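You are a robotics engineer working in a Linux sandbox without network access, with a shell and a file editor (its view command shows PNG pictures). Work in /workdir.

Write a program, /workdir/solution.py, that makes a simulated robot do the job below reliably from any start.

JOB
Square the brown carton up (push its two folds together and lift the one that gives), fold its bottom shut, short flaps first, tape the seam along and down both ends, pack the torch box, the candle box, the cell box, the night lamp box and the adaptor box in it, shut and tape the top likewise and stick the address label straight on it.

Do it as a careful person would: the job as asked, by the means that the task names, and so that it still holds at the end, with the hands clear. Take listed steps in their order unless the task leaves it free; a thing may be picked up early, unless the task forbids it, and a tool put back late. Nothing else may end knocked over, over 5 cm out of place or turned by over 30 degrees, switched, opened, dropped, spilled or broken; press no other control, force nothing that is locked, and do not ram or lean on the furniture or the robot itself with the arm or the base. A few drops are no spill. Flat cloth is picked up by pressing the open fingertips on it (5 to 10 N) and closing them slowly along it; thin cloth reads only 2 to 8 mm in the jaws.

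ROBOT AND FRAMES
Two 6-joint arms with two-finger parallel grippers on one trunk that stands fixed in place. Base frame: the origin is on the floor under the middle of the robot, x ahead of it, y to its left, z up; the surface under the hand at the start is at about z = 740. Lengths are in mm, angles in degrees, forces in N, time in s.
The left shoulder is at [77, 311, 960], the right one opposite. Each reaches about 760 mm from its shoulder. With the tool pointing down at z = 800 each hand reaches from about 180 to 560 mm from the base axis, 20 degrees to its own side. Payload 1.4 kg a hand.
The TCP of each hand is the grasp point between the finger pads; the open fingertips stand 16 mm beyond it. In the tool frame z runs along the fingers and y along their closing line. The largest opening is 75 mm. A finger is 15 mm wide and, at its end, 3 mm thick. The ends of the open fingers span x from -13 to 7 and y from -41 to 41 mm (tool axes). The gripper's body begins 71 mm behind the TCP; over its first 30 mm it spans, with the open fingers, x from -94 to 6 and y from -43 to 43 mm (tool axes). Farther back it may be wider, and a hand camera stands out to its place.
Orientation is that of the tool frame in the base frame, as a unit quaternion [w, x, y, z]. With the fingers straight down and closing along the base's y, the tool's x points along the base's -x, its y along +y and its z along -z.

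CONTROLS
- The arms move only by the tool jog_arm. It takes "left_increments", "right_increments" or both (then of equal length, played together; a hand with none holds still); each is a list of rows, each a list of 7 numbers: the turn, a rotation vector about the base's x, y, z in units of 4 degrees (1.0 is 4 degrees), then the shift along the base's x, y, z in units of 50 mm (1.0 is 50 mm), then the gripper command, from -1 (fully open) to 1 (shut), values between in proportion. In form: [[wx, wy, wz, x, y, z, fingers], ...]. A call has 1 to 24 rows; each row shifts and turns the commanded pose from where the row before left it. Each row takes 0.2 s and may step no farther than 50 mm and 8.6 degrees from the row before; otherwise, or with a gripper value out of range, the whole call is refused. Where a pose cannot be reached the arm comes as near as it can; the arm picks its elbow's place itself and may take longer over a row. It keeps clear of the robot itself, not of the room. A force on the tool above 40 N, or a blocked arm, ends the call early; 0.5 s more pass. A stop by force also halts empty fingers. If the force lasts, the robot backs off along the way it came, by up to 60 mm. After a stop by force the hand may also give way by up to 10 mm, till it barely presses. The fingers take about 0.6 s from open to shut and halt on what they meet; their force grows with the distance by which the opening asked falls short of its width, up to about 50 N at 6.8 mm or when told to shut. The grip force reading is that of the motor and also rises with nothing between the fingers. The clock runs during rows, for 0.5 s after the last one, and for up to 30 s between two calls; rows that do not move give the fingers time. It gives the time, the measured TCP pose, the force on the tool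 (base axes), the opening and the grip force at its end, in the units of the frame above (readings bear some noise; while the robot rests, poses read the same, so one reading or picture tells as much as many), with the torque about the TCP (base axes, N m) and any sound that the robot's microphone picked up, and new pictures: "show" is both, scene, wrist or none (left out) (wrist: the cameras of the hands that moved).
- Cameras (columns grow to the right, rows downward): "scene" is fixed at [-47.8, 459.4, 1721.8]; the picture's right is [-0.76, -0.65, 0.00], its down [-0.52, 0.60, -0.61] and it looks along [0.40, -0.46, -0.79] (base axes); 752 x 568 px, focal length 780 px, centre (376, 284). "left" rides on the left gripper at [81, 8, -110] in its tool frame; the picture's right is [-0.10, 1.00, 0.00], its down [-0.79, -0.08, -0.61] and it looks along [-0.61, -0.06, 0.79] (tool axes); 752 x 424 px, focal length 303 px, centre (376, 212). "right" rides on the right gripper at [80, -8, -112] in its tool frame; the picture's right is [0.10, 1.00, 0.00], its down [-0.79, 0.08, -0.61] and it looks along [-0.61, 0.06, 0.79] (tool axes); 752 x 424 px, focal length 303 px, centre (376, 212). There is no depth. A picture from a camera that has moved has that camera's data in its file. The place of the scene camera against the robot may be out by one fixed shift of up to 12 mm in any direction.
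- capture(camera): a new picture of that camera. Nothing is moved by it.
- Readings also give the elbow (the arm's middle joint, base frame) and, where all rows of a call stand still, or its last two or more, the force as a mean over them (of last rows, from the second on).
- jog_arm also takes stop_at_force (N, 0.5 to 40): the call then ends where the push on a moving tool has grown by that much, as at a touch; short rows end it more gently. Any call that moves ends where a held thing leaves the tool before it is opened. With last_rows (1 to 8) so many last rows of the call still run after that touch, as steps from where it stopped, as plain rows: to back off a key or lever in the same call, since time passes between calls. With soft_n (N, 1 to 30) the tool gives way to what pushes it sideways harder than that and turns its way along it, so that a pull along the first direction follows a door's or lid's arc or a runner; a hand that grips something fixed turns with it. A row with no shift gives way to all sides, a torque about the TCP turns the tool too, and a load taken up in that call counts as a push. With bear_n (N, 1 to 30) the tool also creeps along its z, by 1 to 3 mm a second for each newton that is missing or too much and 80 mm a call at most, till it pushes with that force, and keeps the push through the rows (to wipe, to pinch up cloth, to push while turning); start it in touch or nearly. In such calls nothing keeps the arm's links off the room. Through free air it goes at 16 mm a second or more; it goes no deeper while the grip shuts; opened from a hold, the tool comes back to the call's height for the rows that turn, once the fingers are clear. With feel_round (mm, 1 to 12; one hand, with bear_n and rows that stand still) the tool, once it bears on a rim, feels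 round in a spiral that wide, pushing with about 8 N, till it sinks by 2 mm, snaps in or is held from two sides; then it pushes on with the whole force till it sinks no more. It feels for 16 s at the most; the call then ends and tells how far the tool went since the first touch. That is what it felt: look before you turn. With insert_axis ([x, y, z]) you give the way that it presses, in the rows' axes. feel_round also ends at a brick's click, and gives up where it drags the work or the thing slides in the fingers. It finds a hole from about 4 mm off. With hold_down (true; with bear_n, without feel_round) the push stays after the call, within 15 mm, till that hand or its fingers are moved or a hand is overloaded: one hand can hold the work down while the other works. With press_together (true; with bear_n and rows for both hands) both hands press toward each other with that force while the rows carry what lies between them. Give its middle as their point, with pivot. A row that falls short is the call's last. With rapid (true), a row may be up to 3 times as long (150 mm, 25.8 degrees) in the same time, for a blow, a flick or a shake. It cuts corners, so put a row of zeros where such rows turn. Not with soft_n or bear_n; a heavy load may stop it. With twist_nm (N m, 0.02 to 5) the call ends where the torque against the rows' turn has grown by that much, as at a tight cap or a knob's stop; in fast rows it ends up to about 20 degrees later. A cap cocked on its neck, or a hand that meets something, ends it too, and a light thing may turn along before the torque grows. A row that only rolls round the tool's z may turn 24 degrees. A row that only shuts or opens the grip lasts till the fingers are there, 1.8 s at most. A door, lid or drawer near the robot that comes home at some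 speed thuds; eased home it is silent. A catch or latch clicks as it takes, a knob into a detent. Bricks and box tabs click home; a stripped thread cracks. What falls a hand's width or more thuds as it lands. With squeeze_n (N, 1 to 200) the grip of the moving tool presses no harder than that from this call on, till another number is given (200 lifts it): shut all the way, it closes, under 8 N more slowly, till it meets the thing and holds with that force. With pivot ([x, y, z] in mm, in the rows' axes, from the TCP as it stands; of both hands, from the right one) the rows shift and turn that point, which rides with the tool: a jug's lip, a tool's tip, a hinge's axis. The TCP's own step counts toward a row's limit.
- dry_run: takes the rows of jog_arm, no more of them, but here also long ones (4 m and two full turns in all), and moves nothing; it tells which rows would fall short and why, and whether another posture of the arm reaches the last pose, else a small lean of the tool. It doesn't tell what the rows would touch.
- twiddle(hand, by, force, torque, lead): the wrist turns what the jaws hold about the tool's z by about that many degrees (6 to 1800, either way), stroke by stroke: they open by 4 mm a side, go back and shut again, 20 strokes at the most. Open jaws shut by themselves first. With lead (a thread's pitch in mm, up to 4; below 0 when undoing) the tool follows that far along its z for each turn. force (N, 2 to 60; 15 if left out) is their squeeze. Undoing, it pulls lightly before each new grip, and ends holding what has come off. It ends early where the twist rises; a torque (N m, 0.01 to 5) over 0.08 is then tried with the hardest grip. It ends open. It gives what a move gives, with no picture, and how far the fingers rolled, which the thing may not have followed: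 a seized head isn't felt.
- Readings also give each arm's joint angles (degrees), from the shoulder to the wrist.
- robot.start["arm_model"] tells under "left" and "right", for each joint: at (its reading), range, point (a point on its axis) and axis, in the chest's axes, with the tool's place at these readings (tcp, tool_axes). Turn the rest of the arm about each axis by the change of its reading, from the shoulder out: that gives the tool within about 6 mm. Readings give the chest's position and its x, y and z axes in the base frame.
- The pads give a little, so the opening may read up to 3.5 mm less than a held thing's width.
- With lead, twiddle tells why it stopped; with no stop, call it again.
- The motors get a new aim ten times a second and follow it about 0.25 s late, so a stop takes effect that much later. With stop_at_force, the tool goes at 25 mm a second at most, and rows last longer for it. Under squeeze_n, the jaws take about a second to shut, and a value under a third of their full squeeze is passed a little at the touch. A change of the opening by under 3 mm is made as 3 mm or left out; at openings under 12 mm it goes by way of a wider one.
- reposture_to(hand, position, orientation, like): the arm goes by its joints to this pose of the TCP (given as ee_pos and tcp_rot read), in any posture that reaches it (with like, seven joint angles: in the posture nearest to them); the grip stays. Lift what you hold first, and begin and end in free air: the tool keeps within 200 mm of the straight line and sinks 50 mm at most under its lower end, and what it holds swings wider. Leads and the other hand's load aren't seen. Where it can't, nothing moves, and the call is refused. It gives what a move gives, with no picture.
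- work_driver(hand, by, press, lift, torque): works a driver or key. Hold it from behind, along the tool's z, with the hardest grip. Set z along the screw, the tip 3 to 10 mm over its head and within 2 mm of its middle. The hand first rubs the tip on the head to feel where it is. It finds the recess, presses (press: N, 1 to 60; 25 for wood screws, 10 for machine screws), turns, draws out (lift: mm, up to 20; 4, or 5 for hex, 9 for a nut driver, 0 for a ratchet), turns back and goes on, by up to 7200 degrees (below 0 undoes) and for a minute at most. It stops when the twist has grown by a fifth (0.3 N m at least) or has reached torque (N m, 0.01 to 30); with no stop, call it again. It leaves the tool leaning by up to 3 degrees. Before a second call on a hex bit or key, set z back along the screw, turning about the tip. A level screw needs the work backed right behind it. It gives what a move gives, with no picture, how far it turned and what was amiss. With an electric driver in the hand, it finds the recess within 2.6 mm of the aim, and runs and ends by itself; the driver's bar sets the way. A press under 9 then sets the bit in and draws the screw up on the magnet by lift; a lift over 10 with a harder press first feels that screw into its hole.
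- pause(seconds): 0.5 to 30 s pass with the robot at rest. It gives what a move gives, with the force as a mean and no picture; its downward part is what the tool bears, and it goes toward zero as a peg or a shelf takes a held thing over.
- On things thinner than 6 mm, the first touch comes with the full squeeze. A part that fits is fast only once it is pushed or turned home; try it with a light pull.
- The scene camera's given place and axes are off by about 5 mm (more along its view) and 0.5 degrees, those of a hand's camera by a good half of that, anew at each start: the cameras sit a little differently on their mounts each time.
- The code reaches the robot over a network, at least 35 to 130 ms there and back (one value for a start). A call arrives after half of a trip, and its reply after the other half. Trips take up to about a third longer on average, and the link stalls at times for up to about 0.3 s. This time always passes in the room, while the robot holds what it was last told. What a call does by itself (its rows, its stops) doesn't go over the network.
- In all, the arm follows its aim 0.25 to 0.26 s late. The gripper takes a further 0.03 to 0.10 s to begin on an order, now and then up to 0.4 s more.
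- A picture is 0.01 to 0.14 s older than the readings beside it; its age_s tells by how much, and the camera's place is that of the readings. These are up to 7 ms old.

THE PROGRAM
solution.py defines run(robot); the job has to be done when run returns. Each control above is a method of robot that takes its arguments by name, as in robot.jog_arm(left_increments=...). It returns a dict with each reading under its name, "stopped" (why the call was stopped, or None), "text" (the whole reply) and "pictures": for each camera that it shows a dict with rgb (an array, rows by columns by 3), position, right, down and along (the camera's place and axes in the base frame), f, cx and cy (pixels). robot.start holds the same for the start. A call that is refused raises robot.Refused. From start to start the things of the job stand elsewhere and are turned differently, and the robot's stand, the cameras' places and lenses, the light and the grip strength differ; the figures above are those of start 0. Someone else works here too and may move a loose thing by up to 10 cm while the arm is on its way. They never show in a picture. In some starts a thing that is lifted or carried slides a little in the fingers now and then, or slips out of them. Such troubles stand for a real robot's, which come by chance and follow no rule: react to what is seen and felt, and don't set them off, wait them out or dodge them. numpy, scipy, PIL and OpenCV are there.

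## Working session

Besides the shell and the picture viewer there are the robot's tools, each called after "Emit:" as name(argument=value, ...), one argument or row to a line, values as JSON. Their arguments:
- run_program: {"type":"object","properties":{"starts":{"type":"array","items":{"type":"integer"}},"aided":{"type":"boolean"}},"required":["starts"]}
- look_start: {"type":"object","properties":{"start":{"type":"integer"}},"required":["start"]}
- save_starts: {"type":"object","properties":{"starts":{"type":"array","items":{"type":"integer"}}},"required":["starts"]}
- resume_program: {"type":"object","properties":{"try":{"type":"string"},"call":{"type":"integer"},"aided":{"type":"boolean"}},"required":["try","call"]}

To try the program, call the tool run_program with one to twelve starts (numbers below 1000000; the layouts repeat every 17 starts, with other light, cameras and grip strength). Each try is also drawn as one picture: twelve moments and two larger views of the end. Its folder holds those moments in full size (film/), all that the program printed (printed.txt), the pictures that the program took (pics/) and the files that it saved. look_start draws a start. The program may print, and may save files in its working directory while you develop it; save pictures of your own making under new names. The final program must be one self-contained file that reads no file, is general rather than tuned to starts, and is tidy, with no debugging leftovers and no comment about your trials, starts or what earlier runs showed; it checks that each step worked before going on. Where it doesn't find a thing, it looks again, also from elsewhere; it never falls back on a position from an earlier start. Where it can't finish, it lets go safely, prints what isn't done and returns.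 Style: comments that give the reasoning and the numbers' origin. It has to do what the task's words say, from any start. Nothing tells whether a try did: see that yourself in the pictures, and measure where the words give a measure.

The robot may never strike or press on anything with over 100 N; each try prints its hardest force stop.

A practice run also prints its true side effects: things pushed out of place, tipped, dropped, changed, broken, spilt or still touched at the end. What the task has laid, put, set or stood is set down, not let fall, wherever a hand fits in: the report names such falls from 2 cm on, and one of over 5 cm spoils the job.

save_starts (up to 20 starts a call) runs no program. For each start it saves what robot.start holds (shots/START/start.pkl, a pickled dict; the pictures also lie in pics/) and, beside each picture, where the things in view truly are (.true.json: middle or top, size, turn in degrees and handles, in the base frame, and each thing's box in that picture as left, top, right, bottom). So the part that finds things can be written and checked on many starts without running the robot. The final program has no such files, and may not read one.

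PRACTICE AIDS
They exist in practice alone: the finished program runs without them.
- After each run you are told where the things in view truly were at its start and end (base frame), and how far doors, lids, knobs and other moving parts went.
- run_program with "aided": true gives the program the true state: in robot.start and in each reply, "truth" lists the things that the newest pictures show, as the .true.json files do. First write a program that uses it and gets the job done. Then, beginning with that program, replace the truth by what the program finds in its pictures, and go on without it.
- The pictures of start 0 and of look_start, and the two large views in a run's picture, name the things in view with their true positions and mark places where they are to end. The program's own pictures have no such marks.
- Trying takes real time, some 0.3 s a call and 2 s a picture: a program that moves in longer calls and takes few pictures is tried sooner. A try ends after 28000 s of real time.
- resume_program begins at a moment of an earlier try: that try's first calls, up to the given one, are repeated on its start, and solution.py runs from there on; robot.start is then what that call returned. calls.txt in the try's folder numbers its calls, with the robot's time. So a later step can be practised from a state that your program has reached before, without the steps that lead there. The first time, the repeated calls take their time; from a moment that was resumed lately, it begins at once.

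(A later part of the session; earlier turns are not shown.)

```bash
cd /workdir; ls; ls src dev; wc -l src/* dev/*.py
```

```text
dev
pics
runs
shots
solution.py
src
start0
dev:
cal1.py
cal2.py
cal3.py
cal3b.py
data.py
dbg.py
design.py
e1.py
e10.py
e11.py
e12.py
e13.py
e14.py
e15.py
e16.py
e17.py
e18.py
e19.py
e2.py
e20.py
e21.py
e22.py
e23.py
e24.py
e25.py
e26.py
e27.py
e28.py
e29.py
e3.py
e30.py
e31.py
e32.py
e33.py
e4.py
e5.py
e6.py
e7.py
e8.py
e9.py
fake.py
fs.py
fs2.py
geo.py
kin.py
last.sh
lay.py
lib.py
mk.sh
mk2.sh
mont.py
off5.py
t0.py
t1.py
tapesearch.py
ts2.py
v1.py
v2.py
v3.py
xlib.py

src:
a_geometry.py
b_arm.py
c_motion.py
d_things.py
e_plan.py
f_vision.py
   124 src/a_geometry.py
   118 src/b_arm.py
   159 src/c_motion.py
   145 src/d_things.py
   113 src/e_plan.py
   268 src/f_vision.py
    72 dev/cal1.py
     7 dev/cal2.py
    28 dev/cal3.py
    28 dev/cal3b.py
    46 dev/data.py
    39 dev/dbg.py
    30 dev/design.py
    19 dev/e1.py
    25 dev/e10.py
    21 dev/e11.py
    15 dev/e12.py
    28 dev/e13.py
    13 dev/e14.py
    20 dev/e15.py
    13 dev/e16.py
    22 dev/e17.py
    28 dev/e18.py
    22 dev/e19.py
    19 dev/e2.py
    12 dev/e20.py
    13 dev/e21.py
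    17 dev/e22.py
    22 dev/e23.py
    21 dev/e24.py
    14 dev/e25.py
    16 dev/e26.py
     6 dev/e27.py
     8 dev/e28.py
    39 dev/e29.py
    29 dev/e3.py
    54 dev/e30.py
    40 dev/e31.py
    23 dev/e32.py
    12 dev/e33.py
    16 dev/e4.py
    15 dev/e5.py
    14 dev/e6.py
    17 dev/e7.py
    16 dev/e8.py
    26 dev/e9.py
    16 dev/fake.py
    17 dev/fs.py
    20 dev/fs2.py
    16 dev/geo.py
    78 dev/kin.py
     6 dev/lay.py
     3 dev/lib.py
    18 dev/mont.py
     1 dev/off5.py
   171 dev/t0.py
    30 dev/t1.py
    21 dev/tapesearch.py
    17 dev/ts2.py
     9 dev/v1.py
    21 dev/v2.py
    33 dev/v3.py
   110 dev/xlib.py
  2439 total
```

```bash
cd /workdir; cat src/a_geometry.py src/b_arm.py src/c_motion.py
```

```text
import copy

import cv2
import numpy as np
from scipy import ndimage, optimize
from scipy.spatial.transform import Rotation

# ---------------------------------------------------------------------------------------------
# Geometry. A pose is a 4 x 4 matrix; lengths are in mm and angles in degrees. All functions
# take stacks of their arguments too, so that many candidate moves are judged in one go.
# ---------------------------------------------------------------------------------------------


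def vec(*parts):
    return np.stack(np.broadcast_arrays(*parts), -1).astype(float)


def norm(v):
    return np.linalg.norm(v, axis=-1)


def unit(v):
    v = np.asarray(v, float)
    return v / np.maximum(norm(v), 1e-9)[..., None]


def sin(angle):
    return np.sin(np.radians(angle))


def cos(angle):
    return np.cos(np.radians(angle))


def atan2(y, x):
    return np.degrees(np.arctan2(y, x))


def wrap(angle, period=360):
    return (angle + period / 2) % period - period / 2


def shift(*offset):
    offset = vec(*offset) if len(offset) == 3 else np.asarray(offset[0], float)
    pose = np.tile(np.eye(4), offset.shape[:-1] + (1, 1))
    pose[..., :3, 3] = offset
    return pose


def _turn(angle, i, j):
    pose = np.tile(np.eye(4), np.shape(angle) + (1, 1))
    pose[..., i, i] = pose[..., j, j] = cos(angle)
    pose[..., j, i] = sin(angle)
    pose[..., i, j] = -pose[..., j, i]
    return pose


def rx(angle):
    return _turn(angle, 1, 2)


def ry(angle):
    return _turn(angle, 2, 0)


def rz(angle):
    return _turn(angle, 0, 1)


def twist(motion):
    """The pose made of a shift (three numbers) and a rotation vector (three more)."""
    pose = shift(motion[:3])
    pose[:3, :3] = cv2.Rodrigues(np.radians(np.asarray(motion[3:6], float)))[0]
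    return pose


def rotation_vector(pose):
    return Rotation.from_matrix(pose[..., :3, :3]).as_rotvec(degrees=True)


def inverse(pose):
    return np.linalg.inv(pose)


def origin(pose):
    return pose[..., :3, 3]


def heading(pose):
    return atan2(pose[..., 1, 0], pose[..., 0, 0])


def rotate(pose, v):
    return (pose[..., :3, :3] @ np.asarray(v, float)[..., None])[..., 0]


def place(pose, point):
    return rotate(pose, point) + origin(pose)


def place_all(pose, points):
    """Each of the points (n x 3) under each of the poses."""
    return points @ np.swapaxes(pose[..., :3, :3], -1, -2) + origin(pose)[..., None, :]


def search(merit, low, high, samples=400, rounds=7, seed=0):
    """The row of numbers between low and high with the greatest merit, and that merit.

    Rows are drawn at random; then the best so far are crossed, and varied less and less."""
    rng = np.random.default_rng(seed)
    low, high = np.array(low, float), np.array(high, float)
    rows = rng.uniform(low, high, (samples, len(low)))
    merits = np.concatenate([merit(part) for part in np.array_split(rows, 1 + samples // 300)])
    shape = (80, len(low))
    for done in np.linspace(0, 1, rounds):
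        best = np.argsort(-merits)[:int(18 - 15 * done ** 0.5)]
        crossed = np.arange(len(low)) < rng.integers(1, 3 * len(low), (shape[0], 1))
        new = np.where(crossed, rows[rng.choice(best, shape[0])], rows[rng.choice(best, shape[0])])
        varied = rng.random(shape) < 3.5 / len(low)
        new = np.clip(new + varied * rng.normal(size=shape) * (high - low) * 0.2 * 0.1 ** done, low, high)
        rows, merits = np.vstack([rows[best], new]), np.r_[merits[best], merit(new)]
    return rows[np.argmax(merits)], merits.max()


# ---------------------------------------------------------------------------------------------
# The arms. Link lengths and ranges are those of robot.start["arm_model"]; its third joint never
# moves and is left out. The elbow stops at about 20 degrees, short of its listed range.
# ---------------------------------------------------------------------------------------------

HANDS = ("left", "right")
OTHER = {"left": "right", "right": "left"}
MIRROR = {"left": -1.0, "right": 1.0}
ARM_BASE = {"left": vec(60, 300, 960), "right": vec(60, -300, 960)}
JOINT_LOW = vec(-148, -88, 20, -88, 2, -118)
JOINT_HIGH = vec(173, 118, 165, 88, 178, 118)
FLANGE = ry(90) @ shift(44, 0, 166.3)       # from the wrist's centre to the TCP
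STIFFNESS = vec(80, 80, 80, 10, 10, 10)     # N m per radian: reported force over the joints' lag
DOWN = ry(180)                              # fingers down, camera on the robot's side
TIP = 16.0                                  # the fingertips lie this far beyond the TCP
FULL_OPENING = 75.0


def links(hand, q):
    """The frame after each of the six joints."""
    q, s = np.moveaxis(np.asarray(q, float), -1, 0), MIRROR[hand]
    frames = [shift(ARM_BASE[hand]) @ rz(s * q[0])]
    for step in (shift(20, 0, 0) @ ry(q[1]), shift(0, 0, 264) @ ry(q[2] - 90),
                 shift(245, 0, 60) @ ry(q[3]), shift(74, 0, 0) @ rz(s * (90 - q[4])), rx(s * q[5])):
        frames.append(frames[-1] @ step)
    return frames


def tool_pose(hand, q):
    return links(hand, q)[-1] @ FLANGE


def joints(hand, tool):
    """Joint angles for a tool pose, and the degrees left to the nearest limit (< 0: no reach)."""
    s, wrist = MIRROR[hand], tool @ inverse(FLANGE)
    x, y, z = np.moveaxis(origin(wrist) - ARM_BASE[hand], -1, 0)
    azimuth = atan2(y, x)
    m = rz(-azimuth) @ wrist
    yaw = np.degrees(np.arcsin(np.clip(m[..., 1, 0], -1, 1)))
    pitch = wrap(atan2(-m[..., 2, 0], m[..., 0, 0]) - 60) + 60
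    roll = atan2(-m[..., 1, 2], m[..., 1, 1])
    out, up = np.hypot(x, y) - 20 - 74 * cos(pitch), z + 74 * sin(pitch)
    upper, fore, span = 264.0, np.hypot(245, 60), np.hypot(out, up)
    bend = np.degrees(np.arccos(np.clip((span**2 - upper**2 - fore**2) / (2 * upper * fore), -1, 1)))
    shoulder = atan2(out, up) - atan2(fore * sin(bend), upper + fore * cos(bend))
    elbow = bend + atan2(60, 245)
    q = vec(s * azimuth, shoulder, elbow, pitch + 90 - shoulder - elbow, 90 - s * yaw, s * roll)
    spare = np.minimum(q - JOINT_LOW, JOINT_HIGH - q).min(-1)
    return q, spare - np.maximum(0, span - upper - fore) / 3


def give(hand, q, force, at):
    """How far the command has to lead the joints for the tool point `at` to push with `force`."""
    s, frames = MIRROR[hand], links(hand, q)
    point = place(frames[-1] @ FLANGE, at)
    axes = ((2, s), (1, 1), (1, 1), (1, 1), (2, -s), (0, s))
    torque = [sign * (np.cross(f[..., :3, axis], point - origin(f)) * force).sum(-1) / 1000
              for f, (axis, sign) in zip(frames, axes)]
    return np.degrees(vec(*torque) / STIFFNESS)


def _row(start, end, count):
    return np.linspace(start, end, count)


# Balls (x, y, z, radius) that fill the hand, measured in pictures of one hand taken by the other.
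# A finger is a wedge, straight on the camera's side; its y counts from its inner face.
FINGER = np.vstack([_row((7 - r, y, z, r), (back, y, z, r), count) for z, y, r, back, count in (
    (13.5, 1, 2.5, -5, 3), (7, 1.5, 3, -10, 3), (0, 2, 3.5, -15, 4), (-8, 3, 4, -21, 4),
    (-18, 4.5, 5.5, -29, 4), (-30, 6.5, 7, -40, 4), (-44, 9, 9.5, -62, 5), (-60, 11, 12, -81, 5))])
PALM = np.vstack(
    [_row((x, -33, -79, 11), (x, 33, -79, 11), 4) for x in (-84, -44, -4)]      # finger rails
    + [_row((-44, 0, -105, 31), (-44, 0, -166, 31), 3), [(-78, 0, -95, 17)],    # motors
       _row((-6, 0, -122, 8), (64, 0, -120, 8), 6), [(86, 0, -117, 21)]])       # stalk and camera
ARM = ((1, _row((0, 0, 90, 35), (0, 0, 264, 45), 4)),                           # (link, its balls)
       (2, _row((40, 0, 50, 36), (245, 0, 60, 36), 6)),
       (3, np.array([(74, 0, 55, 38), (35, 0, 35, 28)], float)))


def hand_balls(opening):
    finger = FINGER + [0, opening / 2, 0, 0]
    return np.vstack([finger, finger * [1, -1, 1, 1], PALM])


def move_balls(pose, balls):
    centres = place_all(pose, balls[:, :3])
    return np.concatenate([centres, np.broadcast_to(balls[:, 3:], centres.shape[:-1] + (1,))], -1)


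def arm_balls(hand, q, opening, load=None):
    """The balls of fingers, palm, arm and whatever it carries, in this order, in the base frame."""
    frames = links(hand, q)
    tool = frames[-1] @ FLANGE
    parts = [move_balls(tool, hand_balls(opening))] + [move_balls(frames[i], b) for i, b in ARM]
    return np.concatenate(parts + ([] if load is None else [move_balls(tool, load)]), -2)


def gaps(balls, blocks):
    """For each ball, its distance from the nearest block. A block is (pose, half sizes)."""
    centres, nearest = balls[..., :3].astype(np.float32), np.float32(500)
    for pose, half in blocks:
        pose = pose.astype(np.float32)
        d = np.abs((centres - origin(pose)[..., None, :]) @ pose[..., :3, :3]) - np.float32(half)
        x, y, z = np.moveaxis(d, -1, 0)
        outside = np.sqrt(np.maximum(x, 0) ** 2 + np.maximum(y, 0) ** 2 + np.maximum(z, 0) ** 2)
        nearest = np.minimum(nearest, outside + np.minimum(np.maximum(np.maximum(x, y), z), 0))
    return nearest - balls[..., 3]


def gap_between(a, b):
    """The distance between two sets of balls."""
    a, b = a.astype(np.float32), b.astype(np.float32)
    pa, pb = a[..., :3], b[..., :3]
    square = ((pa**2).sum(-1)[..., :, None] + (pb**2).sum(-1)[..., None, :]
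              - 2 * pa @ np.swapaxes(pb, -1, -2))
    return (np.sqrt(np.abs(square)) - a[..., :, None, 3] - b[..., None, :, 3]).min((-1, -2))


# ---------------------------------------------------------------------------------------------
# Moving. The joints are soft, so the command leads them: by their give under the force that is
# wanted, by their friction, and by whatever lag the last reading still showed.
# ---------------------------------------------------------------------------------------------

FRICTION = vec(0.15, 0.5, 0.35, 0.25, 0.25, 0.25)   # degrees by which a moving joint trails
ROW_TIME, ROW_SHIFT, ROW_TURN, ROWS = 0.2, 48.0, 8.3, 24
NO_PUSH = (vec(0, 0, 0), vec(0, 0, 0))


class Trouble(Exception):
    """A step has not worked."""


class Arm:
    """What is known about one arm."""

    def __init__(self, hand):
        self.hand = hand
        self.offset = np.zeros(6)       # true joint angles less their readings
        self.reading = self.command = None
        self.opening = self.width = FULL_OPENING
        self.force = np.zeros(3)
        self.lag = np.zeros(6)
        self.sense = np.zeros(6)        # the way in which each joint last moved
        self.push = NO_PUSH             # (force in base axes, point in the tool frame)
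        self.weight = NO_PUSH           # likewise, to bear what is carried
        self.load = None                # balls that fill what is carried, in the tool frame

    @property
    def q(self):
        return joints(self.hand, self.reading)[0] + self.offset

    @property
    def pose(self):
        return tool_pose(self.hand, self.q)

    def lead(self, q, push):
        return give(self.hand, q, *push) + give(self.hand, q, *self.weight) - self.offset

    def commands(self, path, push):
        """The joint commands that take the arm through the joint angles of `path`."""
        out, before = [joints(self.hand, self.command)[0]], self.q
        for q in path:
            self.sense = np.where(np.abs(q - before) > 0.15, np.sign(q - before), self.sense)
            out.append(np.clip(q + self.lead(q, push) + self.lag + FRICTION * self.sense,
                               JOINT_LOW + [0, 0, 2, 0, 0, 0], JOINT_HIGH))
            before = q
        self.push = push
        return np.array(out)

    def lag_now(self):
        return (joints(self.hand, self.command)[0] - self.q - self.lead(self.q, self.push)
                - FRICTION * self.sense)


class Motion:
    """Both arms, moved along paths of joint angles."""

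    def __init__(self, robot):
        self.robot = robot
        self.arm = {hand: Arm(hand) for hand in HANDS}
        self.read(robot.start)
        for arm in self.arm.values():
            arm.command, arm.opening = arm.reading, arm.width

    def read(self, reply):
        self.reply = reply
        for hand, arm in self.arm.items():
            arm.reading = shift(reply[hand + "_ee_pos"])
            arm.reading[:3, :3] = Rotation.from_quat(np.roll(reply[hand + "_tcp_rot"], -1)).as_matrix()
            arm.width, arm.force = reply[hand + "_width"], vec(*reply[hand + "_contact_force"])

    def send(self, poses, **options):
        """Command these poses, one a row. False if the robot ended early."""
        rows = {}
        for hand, way in poses.items():
            arm, way = self.arm[hand], np.concatenate([[self.arm[hand].command], way])
            turns = rotation_vector(way[1:] @ inverse(way[:-1])) / 4
            fingers = np.full((len(turns), 1), np.clip(1 - 2 * arm.opening / FULL_OPENING, -1, 1))
            rows[hand] = np.hstack([turns, np.diff(origin(way), axis=0) / 50, fingers]).tolist()
            arm.command = way[-1]
        for first in range(0, len(turns), ROWS):
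            part = {hand + "_increments": r[first:first + ROWS] for hand, r in rows.items()}
            self.read(self.robot.jog_arm(**part, **options))
            if self.reply["stopped"] or "out of reach" in self.reply["text"]:
                log("ENDED", self.reply["stopped"], [l for l in self.reply["text"].split("\n") if "reach" in l])
                for hand in poses:
                    self.anchor(hand)
                return False
        return True

    def anchor(self, hand):
        """After a call has ended early the command is unknown; this sets it to the reading."""
        arm, reply = self.arm[hand], self.reply
        arm.command, arm.lag, arm.push = arm.reading, np.zeros(6), NO_PUSH
        try:
            self.read(self.robot.reposture_to(
                hand=hand, position=list(reply[hand + "_ee_pos"]),
                orientation=list(reply[hand + "_tcp_rot"]), like=list(reply[hand + "_joint angles"])))
        except self.robot.Refused:
            arm.command = tool_pose(hand, arm.q - arm.offset + give(hand, arm.q, -arm.force, (0, 0, 0)))

    def follow(self, paths, pushes=None, speed=80.0, learn=0.0):
        """Take the arms through equally long paths of joint angles, ending with the given pushes.

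        `learn` is the share of the remaining error that later commands make up for."""
        knots = {h: self.arm[h].commands(path, (pushes or {}).get(h, NO_PUSH))
                 for h, path in paths.items()}
        count = len(next(iter(knots.values())))

        def poses_at(times):
            return {h: tool_pose(h, vec(*[np.interp(times, range(count), j) for j in k.T]))
                    for h, k in knots.items()}

        fine = np.linspace(0, count - 1, 24 * count)
        step = min(ROW_SHIFT, speed * ROW_TIME)
        turn = min(ROW_TURN, step / 3)      # a degree swings the wrist by about 3 mm
        lengths = np.max([np.maximum(norm(np.diff(origin(p), axis=0)) / step,
                                     norm(rotation_vector(p[1:] @ inverse(p[:-1]))) / turn)
                          for p in poses_at(fine).values()], 0)
        along = np.r_[0, np.cumsum(lengths + 1e-9)]
        # Fast moves begin and end with shorter rows, so that the soft wrist does not swing.
        ramp = [0.3, 0.65] if speed > 100 and along[-1] > 1 else []
        sizes = np.cumsum(ramp + [1] * int(np.ceil(along[-1] - 2 * sum(ramp))) + ramp[::-1])
        done = self.send(poses_at(np.interp(sizes / sizes[-1] * along[-1], along, fine)))
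        for hand in paths if done else ():
            arm = self.arm[hand]
            arm.lag = arm.lag + learn * (arm.lag_now() - arm.lag)
        return done

    def move(self, poses, pushes=None, speed=80.0, learn=0.0):
        """The same for one tool pose, or a list of them, for each hand."""
        paths = {h: joints(h, np.reshape(p, (-1, 4, 4)))[0] for h, p in poses.items()}
        return self.follow(paths, pushes, speed, learn)

    def settle(self, poses, within=1.5, speed=80.0):
        """Go to poses in free air and correct until the fingertips are there."""
        for _ in range(4):
            self.move(poses, speed=speed, learn=0.9)
            if all(norm(origin(self.arm[h].pose) - origin(p)) < within for h, p in poses.items()):
                break

    def relax(self, *hands):
        """Forget the lag that was learnt under a load."""
        for hand in hands:
            self.arm[hand].lag = np.zeros(6)

    def fingers(self, hand, opening, squeeze=200):
        """Open or shut one hand at rest; gives the width that it then reads."""
        arm = self.arm[hand]
        arm.opening = opening
        self.send({hand: [arm.command] * 3}, squeeze_n=squeeze)
        return arm.width

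    def wait(self, seconds):
        self.read(self.robot.pause(seconds=seconds))
```

```bash
cd /workdir; cat src/d_things.py src/e_plan.py
```

```text
# ---------------------------------------------------------------------------------------------
# The things of the job, each made of blocks. Their sizes are those of the real things.
# ---------------------------------------------------------------------------------------------

TABLE = 740.0
LENGTH, WIDTH, DEPTH, FLAP, CARD = 220.0, 150.0, 102.0, 75.0, 3.5   # from crease to crease
FAR, LEFT, NEAR, RIGHT = range(4)       # the carton's sides, counted round its z from its +x
UPPER, LOWER = range(2)
BOXES = {"torch box": (125, 38, 38), "candle box": (130, 46, 30), "cell box": (68, 48, 24),
         "night lamp box": (75, 50, 40), "adaptor box": (66, 50, 40)}
BOX_COLOURS = dict(zip(BOXES, ("black", "white", "orange", "blue", "green")))
LABEL, LABEL_LEVEL = vec(114, 76, 0.3), TABLE + 75
BOARD_LEAN, BOARD_LEVEL = 26.0, TABLE + 133

# The tape gun lies on its side. Its origin is the middle of the handle; x runs toward the roller.
GUN_LEVEL = TABLE + 29
HANDLE = vec(128, 22, 36)
ROLL, ROLL_RADIUS, HUB_RADIUS = vec(130, 22, 0), 54.0, 38.0
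ROLLER, ROLLER_RADIUS = vec(235.5, -36.5, 0), 12.0
GUN_WEIGHT, GUN_BALANCE = 4.0, vec(135, 15, 0)


def block(middle, size):
    return shift(middle), vec(*size) / 2


# The robot's own deck, mast and arm mounts, which it refuses to touch.
BODY = [block((0, 0, 850), (320, 900, 50)), block((0, 0, 1300), (80, 80, 900)),
        block((60, 300, 930), (100, 100, 120)), block((60, -300, 930), (100, 100, 120))]


class Thing:
    """A rigid thing. `parts` are the blocks that it fills, `skin` those that it is known by in a
    picture, each with its colour, and `rims` the circles (middle, radius) that show on it."""

    def __init__(self, pose, parts, skin=(), rims=()):
        self.pose, self.parts, self.skin, self.rims = pose, parts, skin, rims

    def blocks(self):
        return [(self.pose @ pose, half) for pose, half in self.parts]

    def looks(self):
        return [(colour, (self.pose @ pose, half)) for colour, (pose, half) in self.skin]

    def but(self, **changes):
        other = copy.deepcopy(self)
        vars(other).update(changes)
        return other

    def varied(self, by):
        """A copy, shifted (three numbers) and turned about its origin (three more)."""
        return self.but(pose=shift(origin(self.pose)) @ twist(by) @ shift(-origin(self.pose)) @ self.pose)


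def box_at(name, pose):
    body = block((0, 0, 0), BOXES[name])
    return Thing(pose, [body], [(BOX_COLOURS[name], body)])


def gun_at(pose):
    handle, hub = block((0, 0, 0), HANDLE), block(ROLL + (0, 0, 24), (54, 54, 2))
    rims = [(middle + (0, 0, side * 25), radius) for side in (-1, 1)
            for middle, radius in ((ROLL, ROLL_RADIUS), (ROLL, HUB_RADIUS), (ROLLER, ROLLER_RADIUS))]
    return Thing(pose, [handle, block(ROLL, (96, 96, 58)), block(ROLLER + (-18, 12, 0), (60, 48, 58))],
                 [("red", handle), ("red", hub)], rims)


def feeder_at(pose):
    """The label feeder. Its origin is the middle of the label, which sticks out toward -x."""
    label, body = block((0, 0, 0), LABEL), block((36, 0, -38), (110, 106, 74))
    return Thing(pose, [label, body], [("white", label), ("black", body)])


def board_at(pose):
    """The leaflet that leans at the back of the table, and the room's wall behind it."""
    sheet = ry(BOARD_LEAN), vec(2, 420, 297) / 2
    return Thing(pose, [sheet, block((150, 0, 100), (100, 2000, 600))], [("white", sheet)])


class Carton(Thing):
    """A tube of four walls with a flap at both ends of each.

    The origin is the tube's middle, z its axis and x the way of the seams. `corner` is the angle
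    between the walls; `flaps[level, side]` is 0 in line with the wall and 90 when shut."""

    def __init__(self, pose, corner=90.0):
        super().__init__(pose, [])
        self.corner, self.flaps = corner, np.zeros((2, 4))

    def wall(self, side):
        """The frame on the middle of a wall's inner face, with x pointing outward."""
        half_turn = self.pose @ rz(180 * (side // 2))
        if side in (FAR, NEAR):
            return half_turn @ shift(LENGTH / 2, 0, 0) @ rz(self.corner - 90)
        return half_turn @ shift(vec(cos(self.corner), sin(self.corner), 0) * WIDTH / 2) @ rz(90)

    def flap(self, side, level=UPPER, angle=None):
        """The frame on a flap's crease, with z running up the flap."""
        angle = self.flaps[level, side] if angle is None else angle
        crease = DEPTH / 2 - (4 if side in (FAR, NEAR) else 0)    # short flaps lie under long ones
        return self.wall(side) @ rx(180 * level) @ shift(0, 0, crease) @ ry(-angle)

    def panel(self, side, level=None):
        """The block of a wall or, given a level, of a flap."""
        span = WIDTH if side in (FAR, NEAR) else LENGTH
        if level is None:
            return self.wall(side) @ shift(CARD / 2, 0, 0), vec(CARD, span, DEPTH) / 2
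        span -= 2 * CARD if side in (FAR, NEAR) else 0
        return self.flap(side, level) @ shift(CARD / 2, 0, FLAP / 2), vec(CARD, span, FLAP) / 2

    def blocks(self, without=()):
        return [self.panel(side, level) for side in range(4) for level in (None, UPPER, LOWER)
                if (side, level) not in without]

    def looks(self):
        return [("brown", panel) for panel in self.blocks()]

    def varied(self, by):
        """The seventh number changes the corner, and eight more change the flaps."""
        other = super().varied(by)
        other.corner, other.flaps = self.corner + by[6], self.flaps + np.reshape(by[7:], (2, 4))
        return other

    def folded(self, sides, angle):
        other = self.but()
        other.flaps[UPPER, list(sides)] = angle
        return other


def fill(blocks, spacing):
    """Balls spread through the blocks, about `spacing` apart."""
    balls = []
    for pose, half in blocks:
        radius = np.clip(half.min(), 5, spacing / 2)
        inner = np.maximum(half - 0.7 * radius, 0) * (half > radius)
        grid = np.meshgrid(*[np.linspace(-i, i, int(np.ceil(2 * i / spacing)) + 1) for i in inner])
        balls.append(move_balls(pose, vec(*grid, radius).reshape(-1, 4)))
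    return np.vstack(balls)


def corners(blocks):
    signs = vec(*np.meshgrid(*[(-1, 1)] * 3)).reshape(-1, 3)
    return np.concatenate([place_all(pose, signs * half) for pose, half in blocks], -2)


# ---------------------------------------------------------------------------------------------
# Planning. A step fixes where the fingertips go; how the hand leans and rolls there is searched
# for. Every near miss adds to a risk, which reaches 1 where something would touch.
# ---------------------------------------------------------------------------------------------

MOST_RISK = 4.0
FINGER_COUNT = 2 * len(FINGER)
HAND_COUNT = FINGER_COUNT + len(PALM)
UPPER_ARM = slice(HAND_COUNT, HAND_COUNT + len(ARM[0][1]))
ARM_COUNT = HAND_COUNT + sum(len(balls) for _, balls in ARM)


def nearness(gap, scale):
    return np.exp(np.minimum(-np.asarray(gap, float) / scale, 200))


def sparse(balls):
    """Fewer balls for the fingers, enough to keep two arms apart."""
    return np.concatenate([balls[..., :FINGER_COUNT:3, :], balls[..., FINGER_COUNT:, :]], -2)


class Planner(Motion):
    """Motion that keeps clear of the things on the table."""

    def __init__(self, robot):
        super().__init__(robot)
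        self.things = {}

    def blocks(self, *without):
        return [b for name, thing in self.things.items() if name not in without for b in thing.blocks()]

    def balls(self, hand):
        arm = self.arm[hand]
        return arm_balls(hand, arm.q, arm.width, arm.load)

    def arm_risk(self, balls, blocks, touched=()):
        """The risk for one arm among blocks. Only the fingers may meet those that are `touched`."""
        low, high = (f(balls[..., :3].reshape(-1, 3), 0) for f in (np.min, np.max))
        near = [b for b in blocks if b[0].ndim > 2
                or norm(origin(b[0]) - np.clip(origin(b[0]), low, high)) < norm(b[1]) + 70]
        gap, body = gaps(balls, near), gaps(balls[..., FINGER_COUNT:, :], BODY)
        body[..., UPPER_ARM.start - FINGER_COUNT:UPPER_ARM.stop - FINGER_COUNT] = 100
        gap[..., FINGER_COUNT:] = np.minimum(gap[..., FINGER_COUNT:], body)
        rest = balls[..., FINGER_COUNT:ARM_COUNT, :]
        rest = np.minimum(gaps(rest, touched), rest[..., 2] - rest[..., 3] - TABLE)
        gap[..., FINGER_COUNT:ARM_COUNT] = np.minimum(gap[..., FINGER_COUNT:ARM_COUNT], rest)
        # The scales grow with the error in where each part truly is.
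        parts = np.split(gap, [FINGER_COUNT, HAND_COUNT, ARM_COUNT], -1)
        return sum(nearness(p.min(-1), scale) for p, scale in zip(parts, (2, 4, 7, 5)) if p.size)

    def risk(self, tools, opening, blocks, touched=(), load=None, alone=False):
        """The risk with the hands at these poses. A hand that isn't named stays, unless `alone`."""
        total, balls = 0, {}
        for hand, tool in tools.items():
            q, spare = joints(hand, tool)
            balls[hand] = arm_balls(hand, q, opening[hand] if isinstance(opening, dict) else opening,
                                    (load or {}).get(hand))
            total = total + nearness(spare - 3, 3) + self.arm_risk(balls[hand], blocks, touched)
        if not alone:
            pair = [sparse(balls[h] if h in balls else self.balls(h)) for h in HANDS]
            total = total + nearness(gap_between(*pair), 5)
        return total

    @staticmethod
    def choose(risk, low, high, what, samples=300, rounds=7):
        """The least risky row of numbers between low and high. A poor one is searched for again."""
        found = []
        for effort in (1, 2, 3):
            found.append(search(lambda rows: -np.log(risk(rows) + 1e-6), low, high,
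                                samples * effort, rounds * effort, effort))
            row, merit = max(found, key=lambda pair: pair[1])
            if np.exp(-merit) < 0.5 * effort:
                break
        if merit < -np.log(0.3) or what != "move the arm": log("  plan", what, row, "risk %.2f" % np.exp(-merit))  # DEBUG
        if merit < -np.log(0.3): explain(risk, row)  # DEBUG
        if np.exp(-merit) > MOST_RISK:
            raise Trouble("no room to " + what)
        return row

    def travel(self, hand, goal, speed=240.0, opening=None):
        """Go to a pose through free air: straight in the joints, or bulging round what is between."""
        arm, blocks = self.arm[hand], self.blocks()
        arm.opening = arm.opening if opening is None else opening
        start, end, other = arm.q, joints(hand, goal)[0], sparse(self.balls(OTHER[hand]))
        share = np.linspace(0, 1, int(np.clip(np.abs(end - start).max() / 5, 6, 16)) + 1)[:, None]
        share = (1 - np.cos(np.pi * share)) / 2

        def way(bulge):
            early, late = bulge[..., None, :6], bulge[..., None, :6] + bulge[..., None, 6:]
            hump = np.sqrt(np.sin(np.pi * share))
            return start + (end - start) * share + hump * (early + (late - early) * share)

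        def risks(bulge):
            q = way(bulge)
            balls = arm_balls(hand, q, max(arm.width, arm.opening), arm.load)
            return (self.arm_risk(balls + (0, 0, 0, 6), blocks)
                    + nearness((balls[..., 2] - balls[..., 3]).min(-1) - TABLE, 5)
                    + nearness(gap_between(sparse(balls), other) - 10, 5)
                    + nearness(np.minimum(q - JOINT_LOW, JOINT_HIGH - q).min(-1) - 2, 1))

        bulge = np.zeros(12)
        straight = risks(bulge)
        # Close to an end the way can't be much clearer than that end is.
        bearable = 0.15 + 1.5 * (straight[0] * (share[:, 0] < 0.1) + straight[-1] * (share[:, 0] > 0.9))
        if (straight > bearable).any():
            most = np.tile(vec(35, 45, 45, 60, 45, 60), 2) * np.repeat([1, 0.5], 6)
            bulge = self.choose(lambda b: 0.15 * (risks(b) / bearable)[:, 1:-1].max(-1)
                                + 0.1 * ((b / most) ** 2).sum(-1), -most, most, "move the arm", 100, 5)
        self.relax(hand)
        if not self.follow({hand: way(bulge)[1:]}, speed=speed, learn=0.7):
            raise Trouble("the arm was stopped on its way")
```

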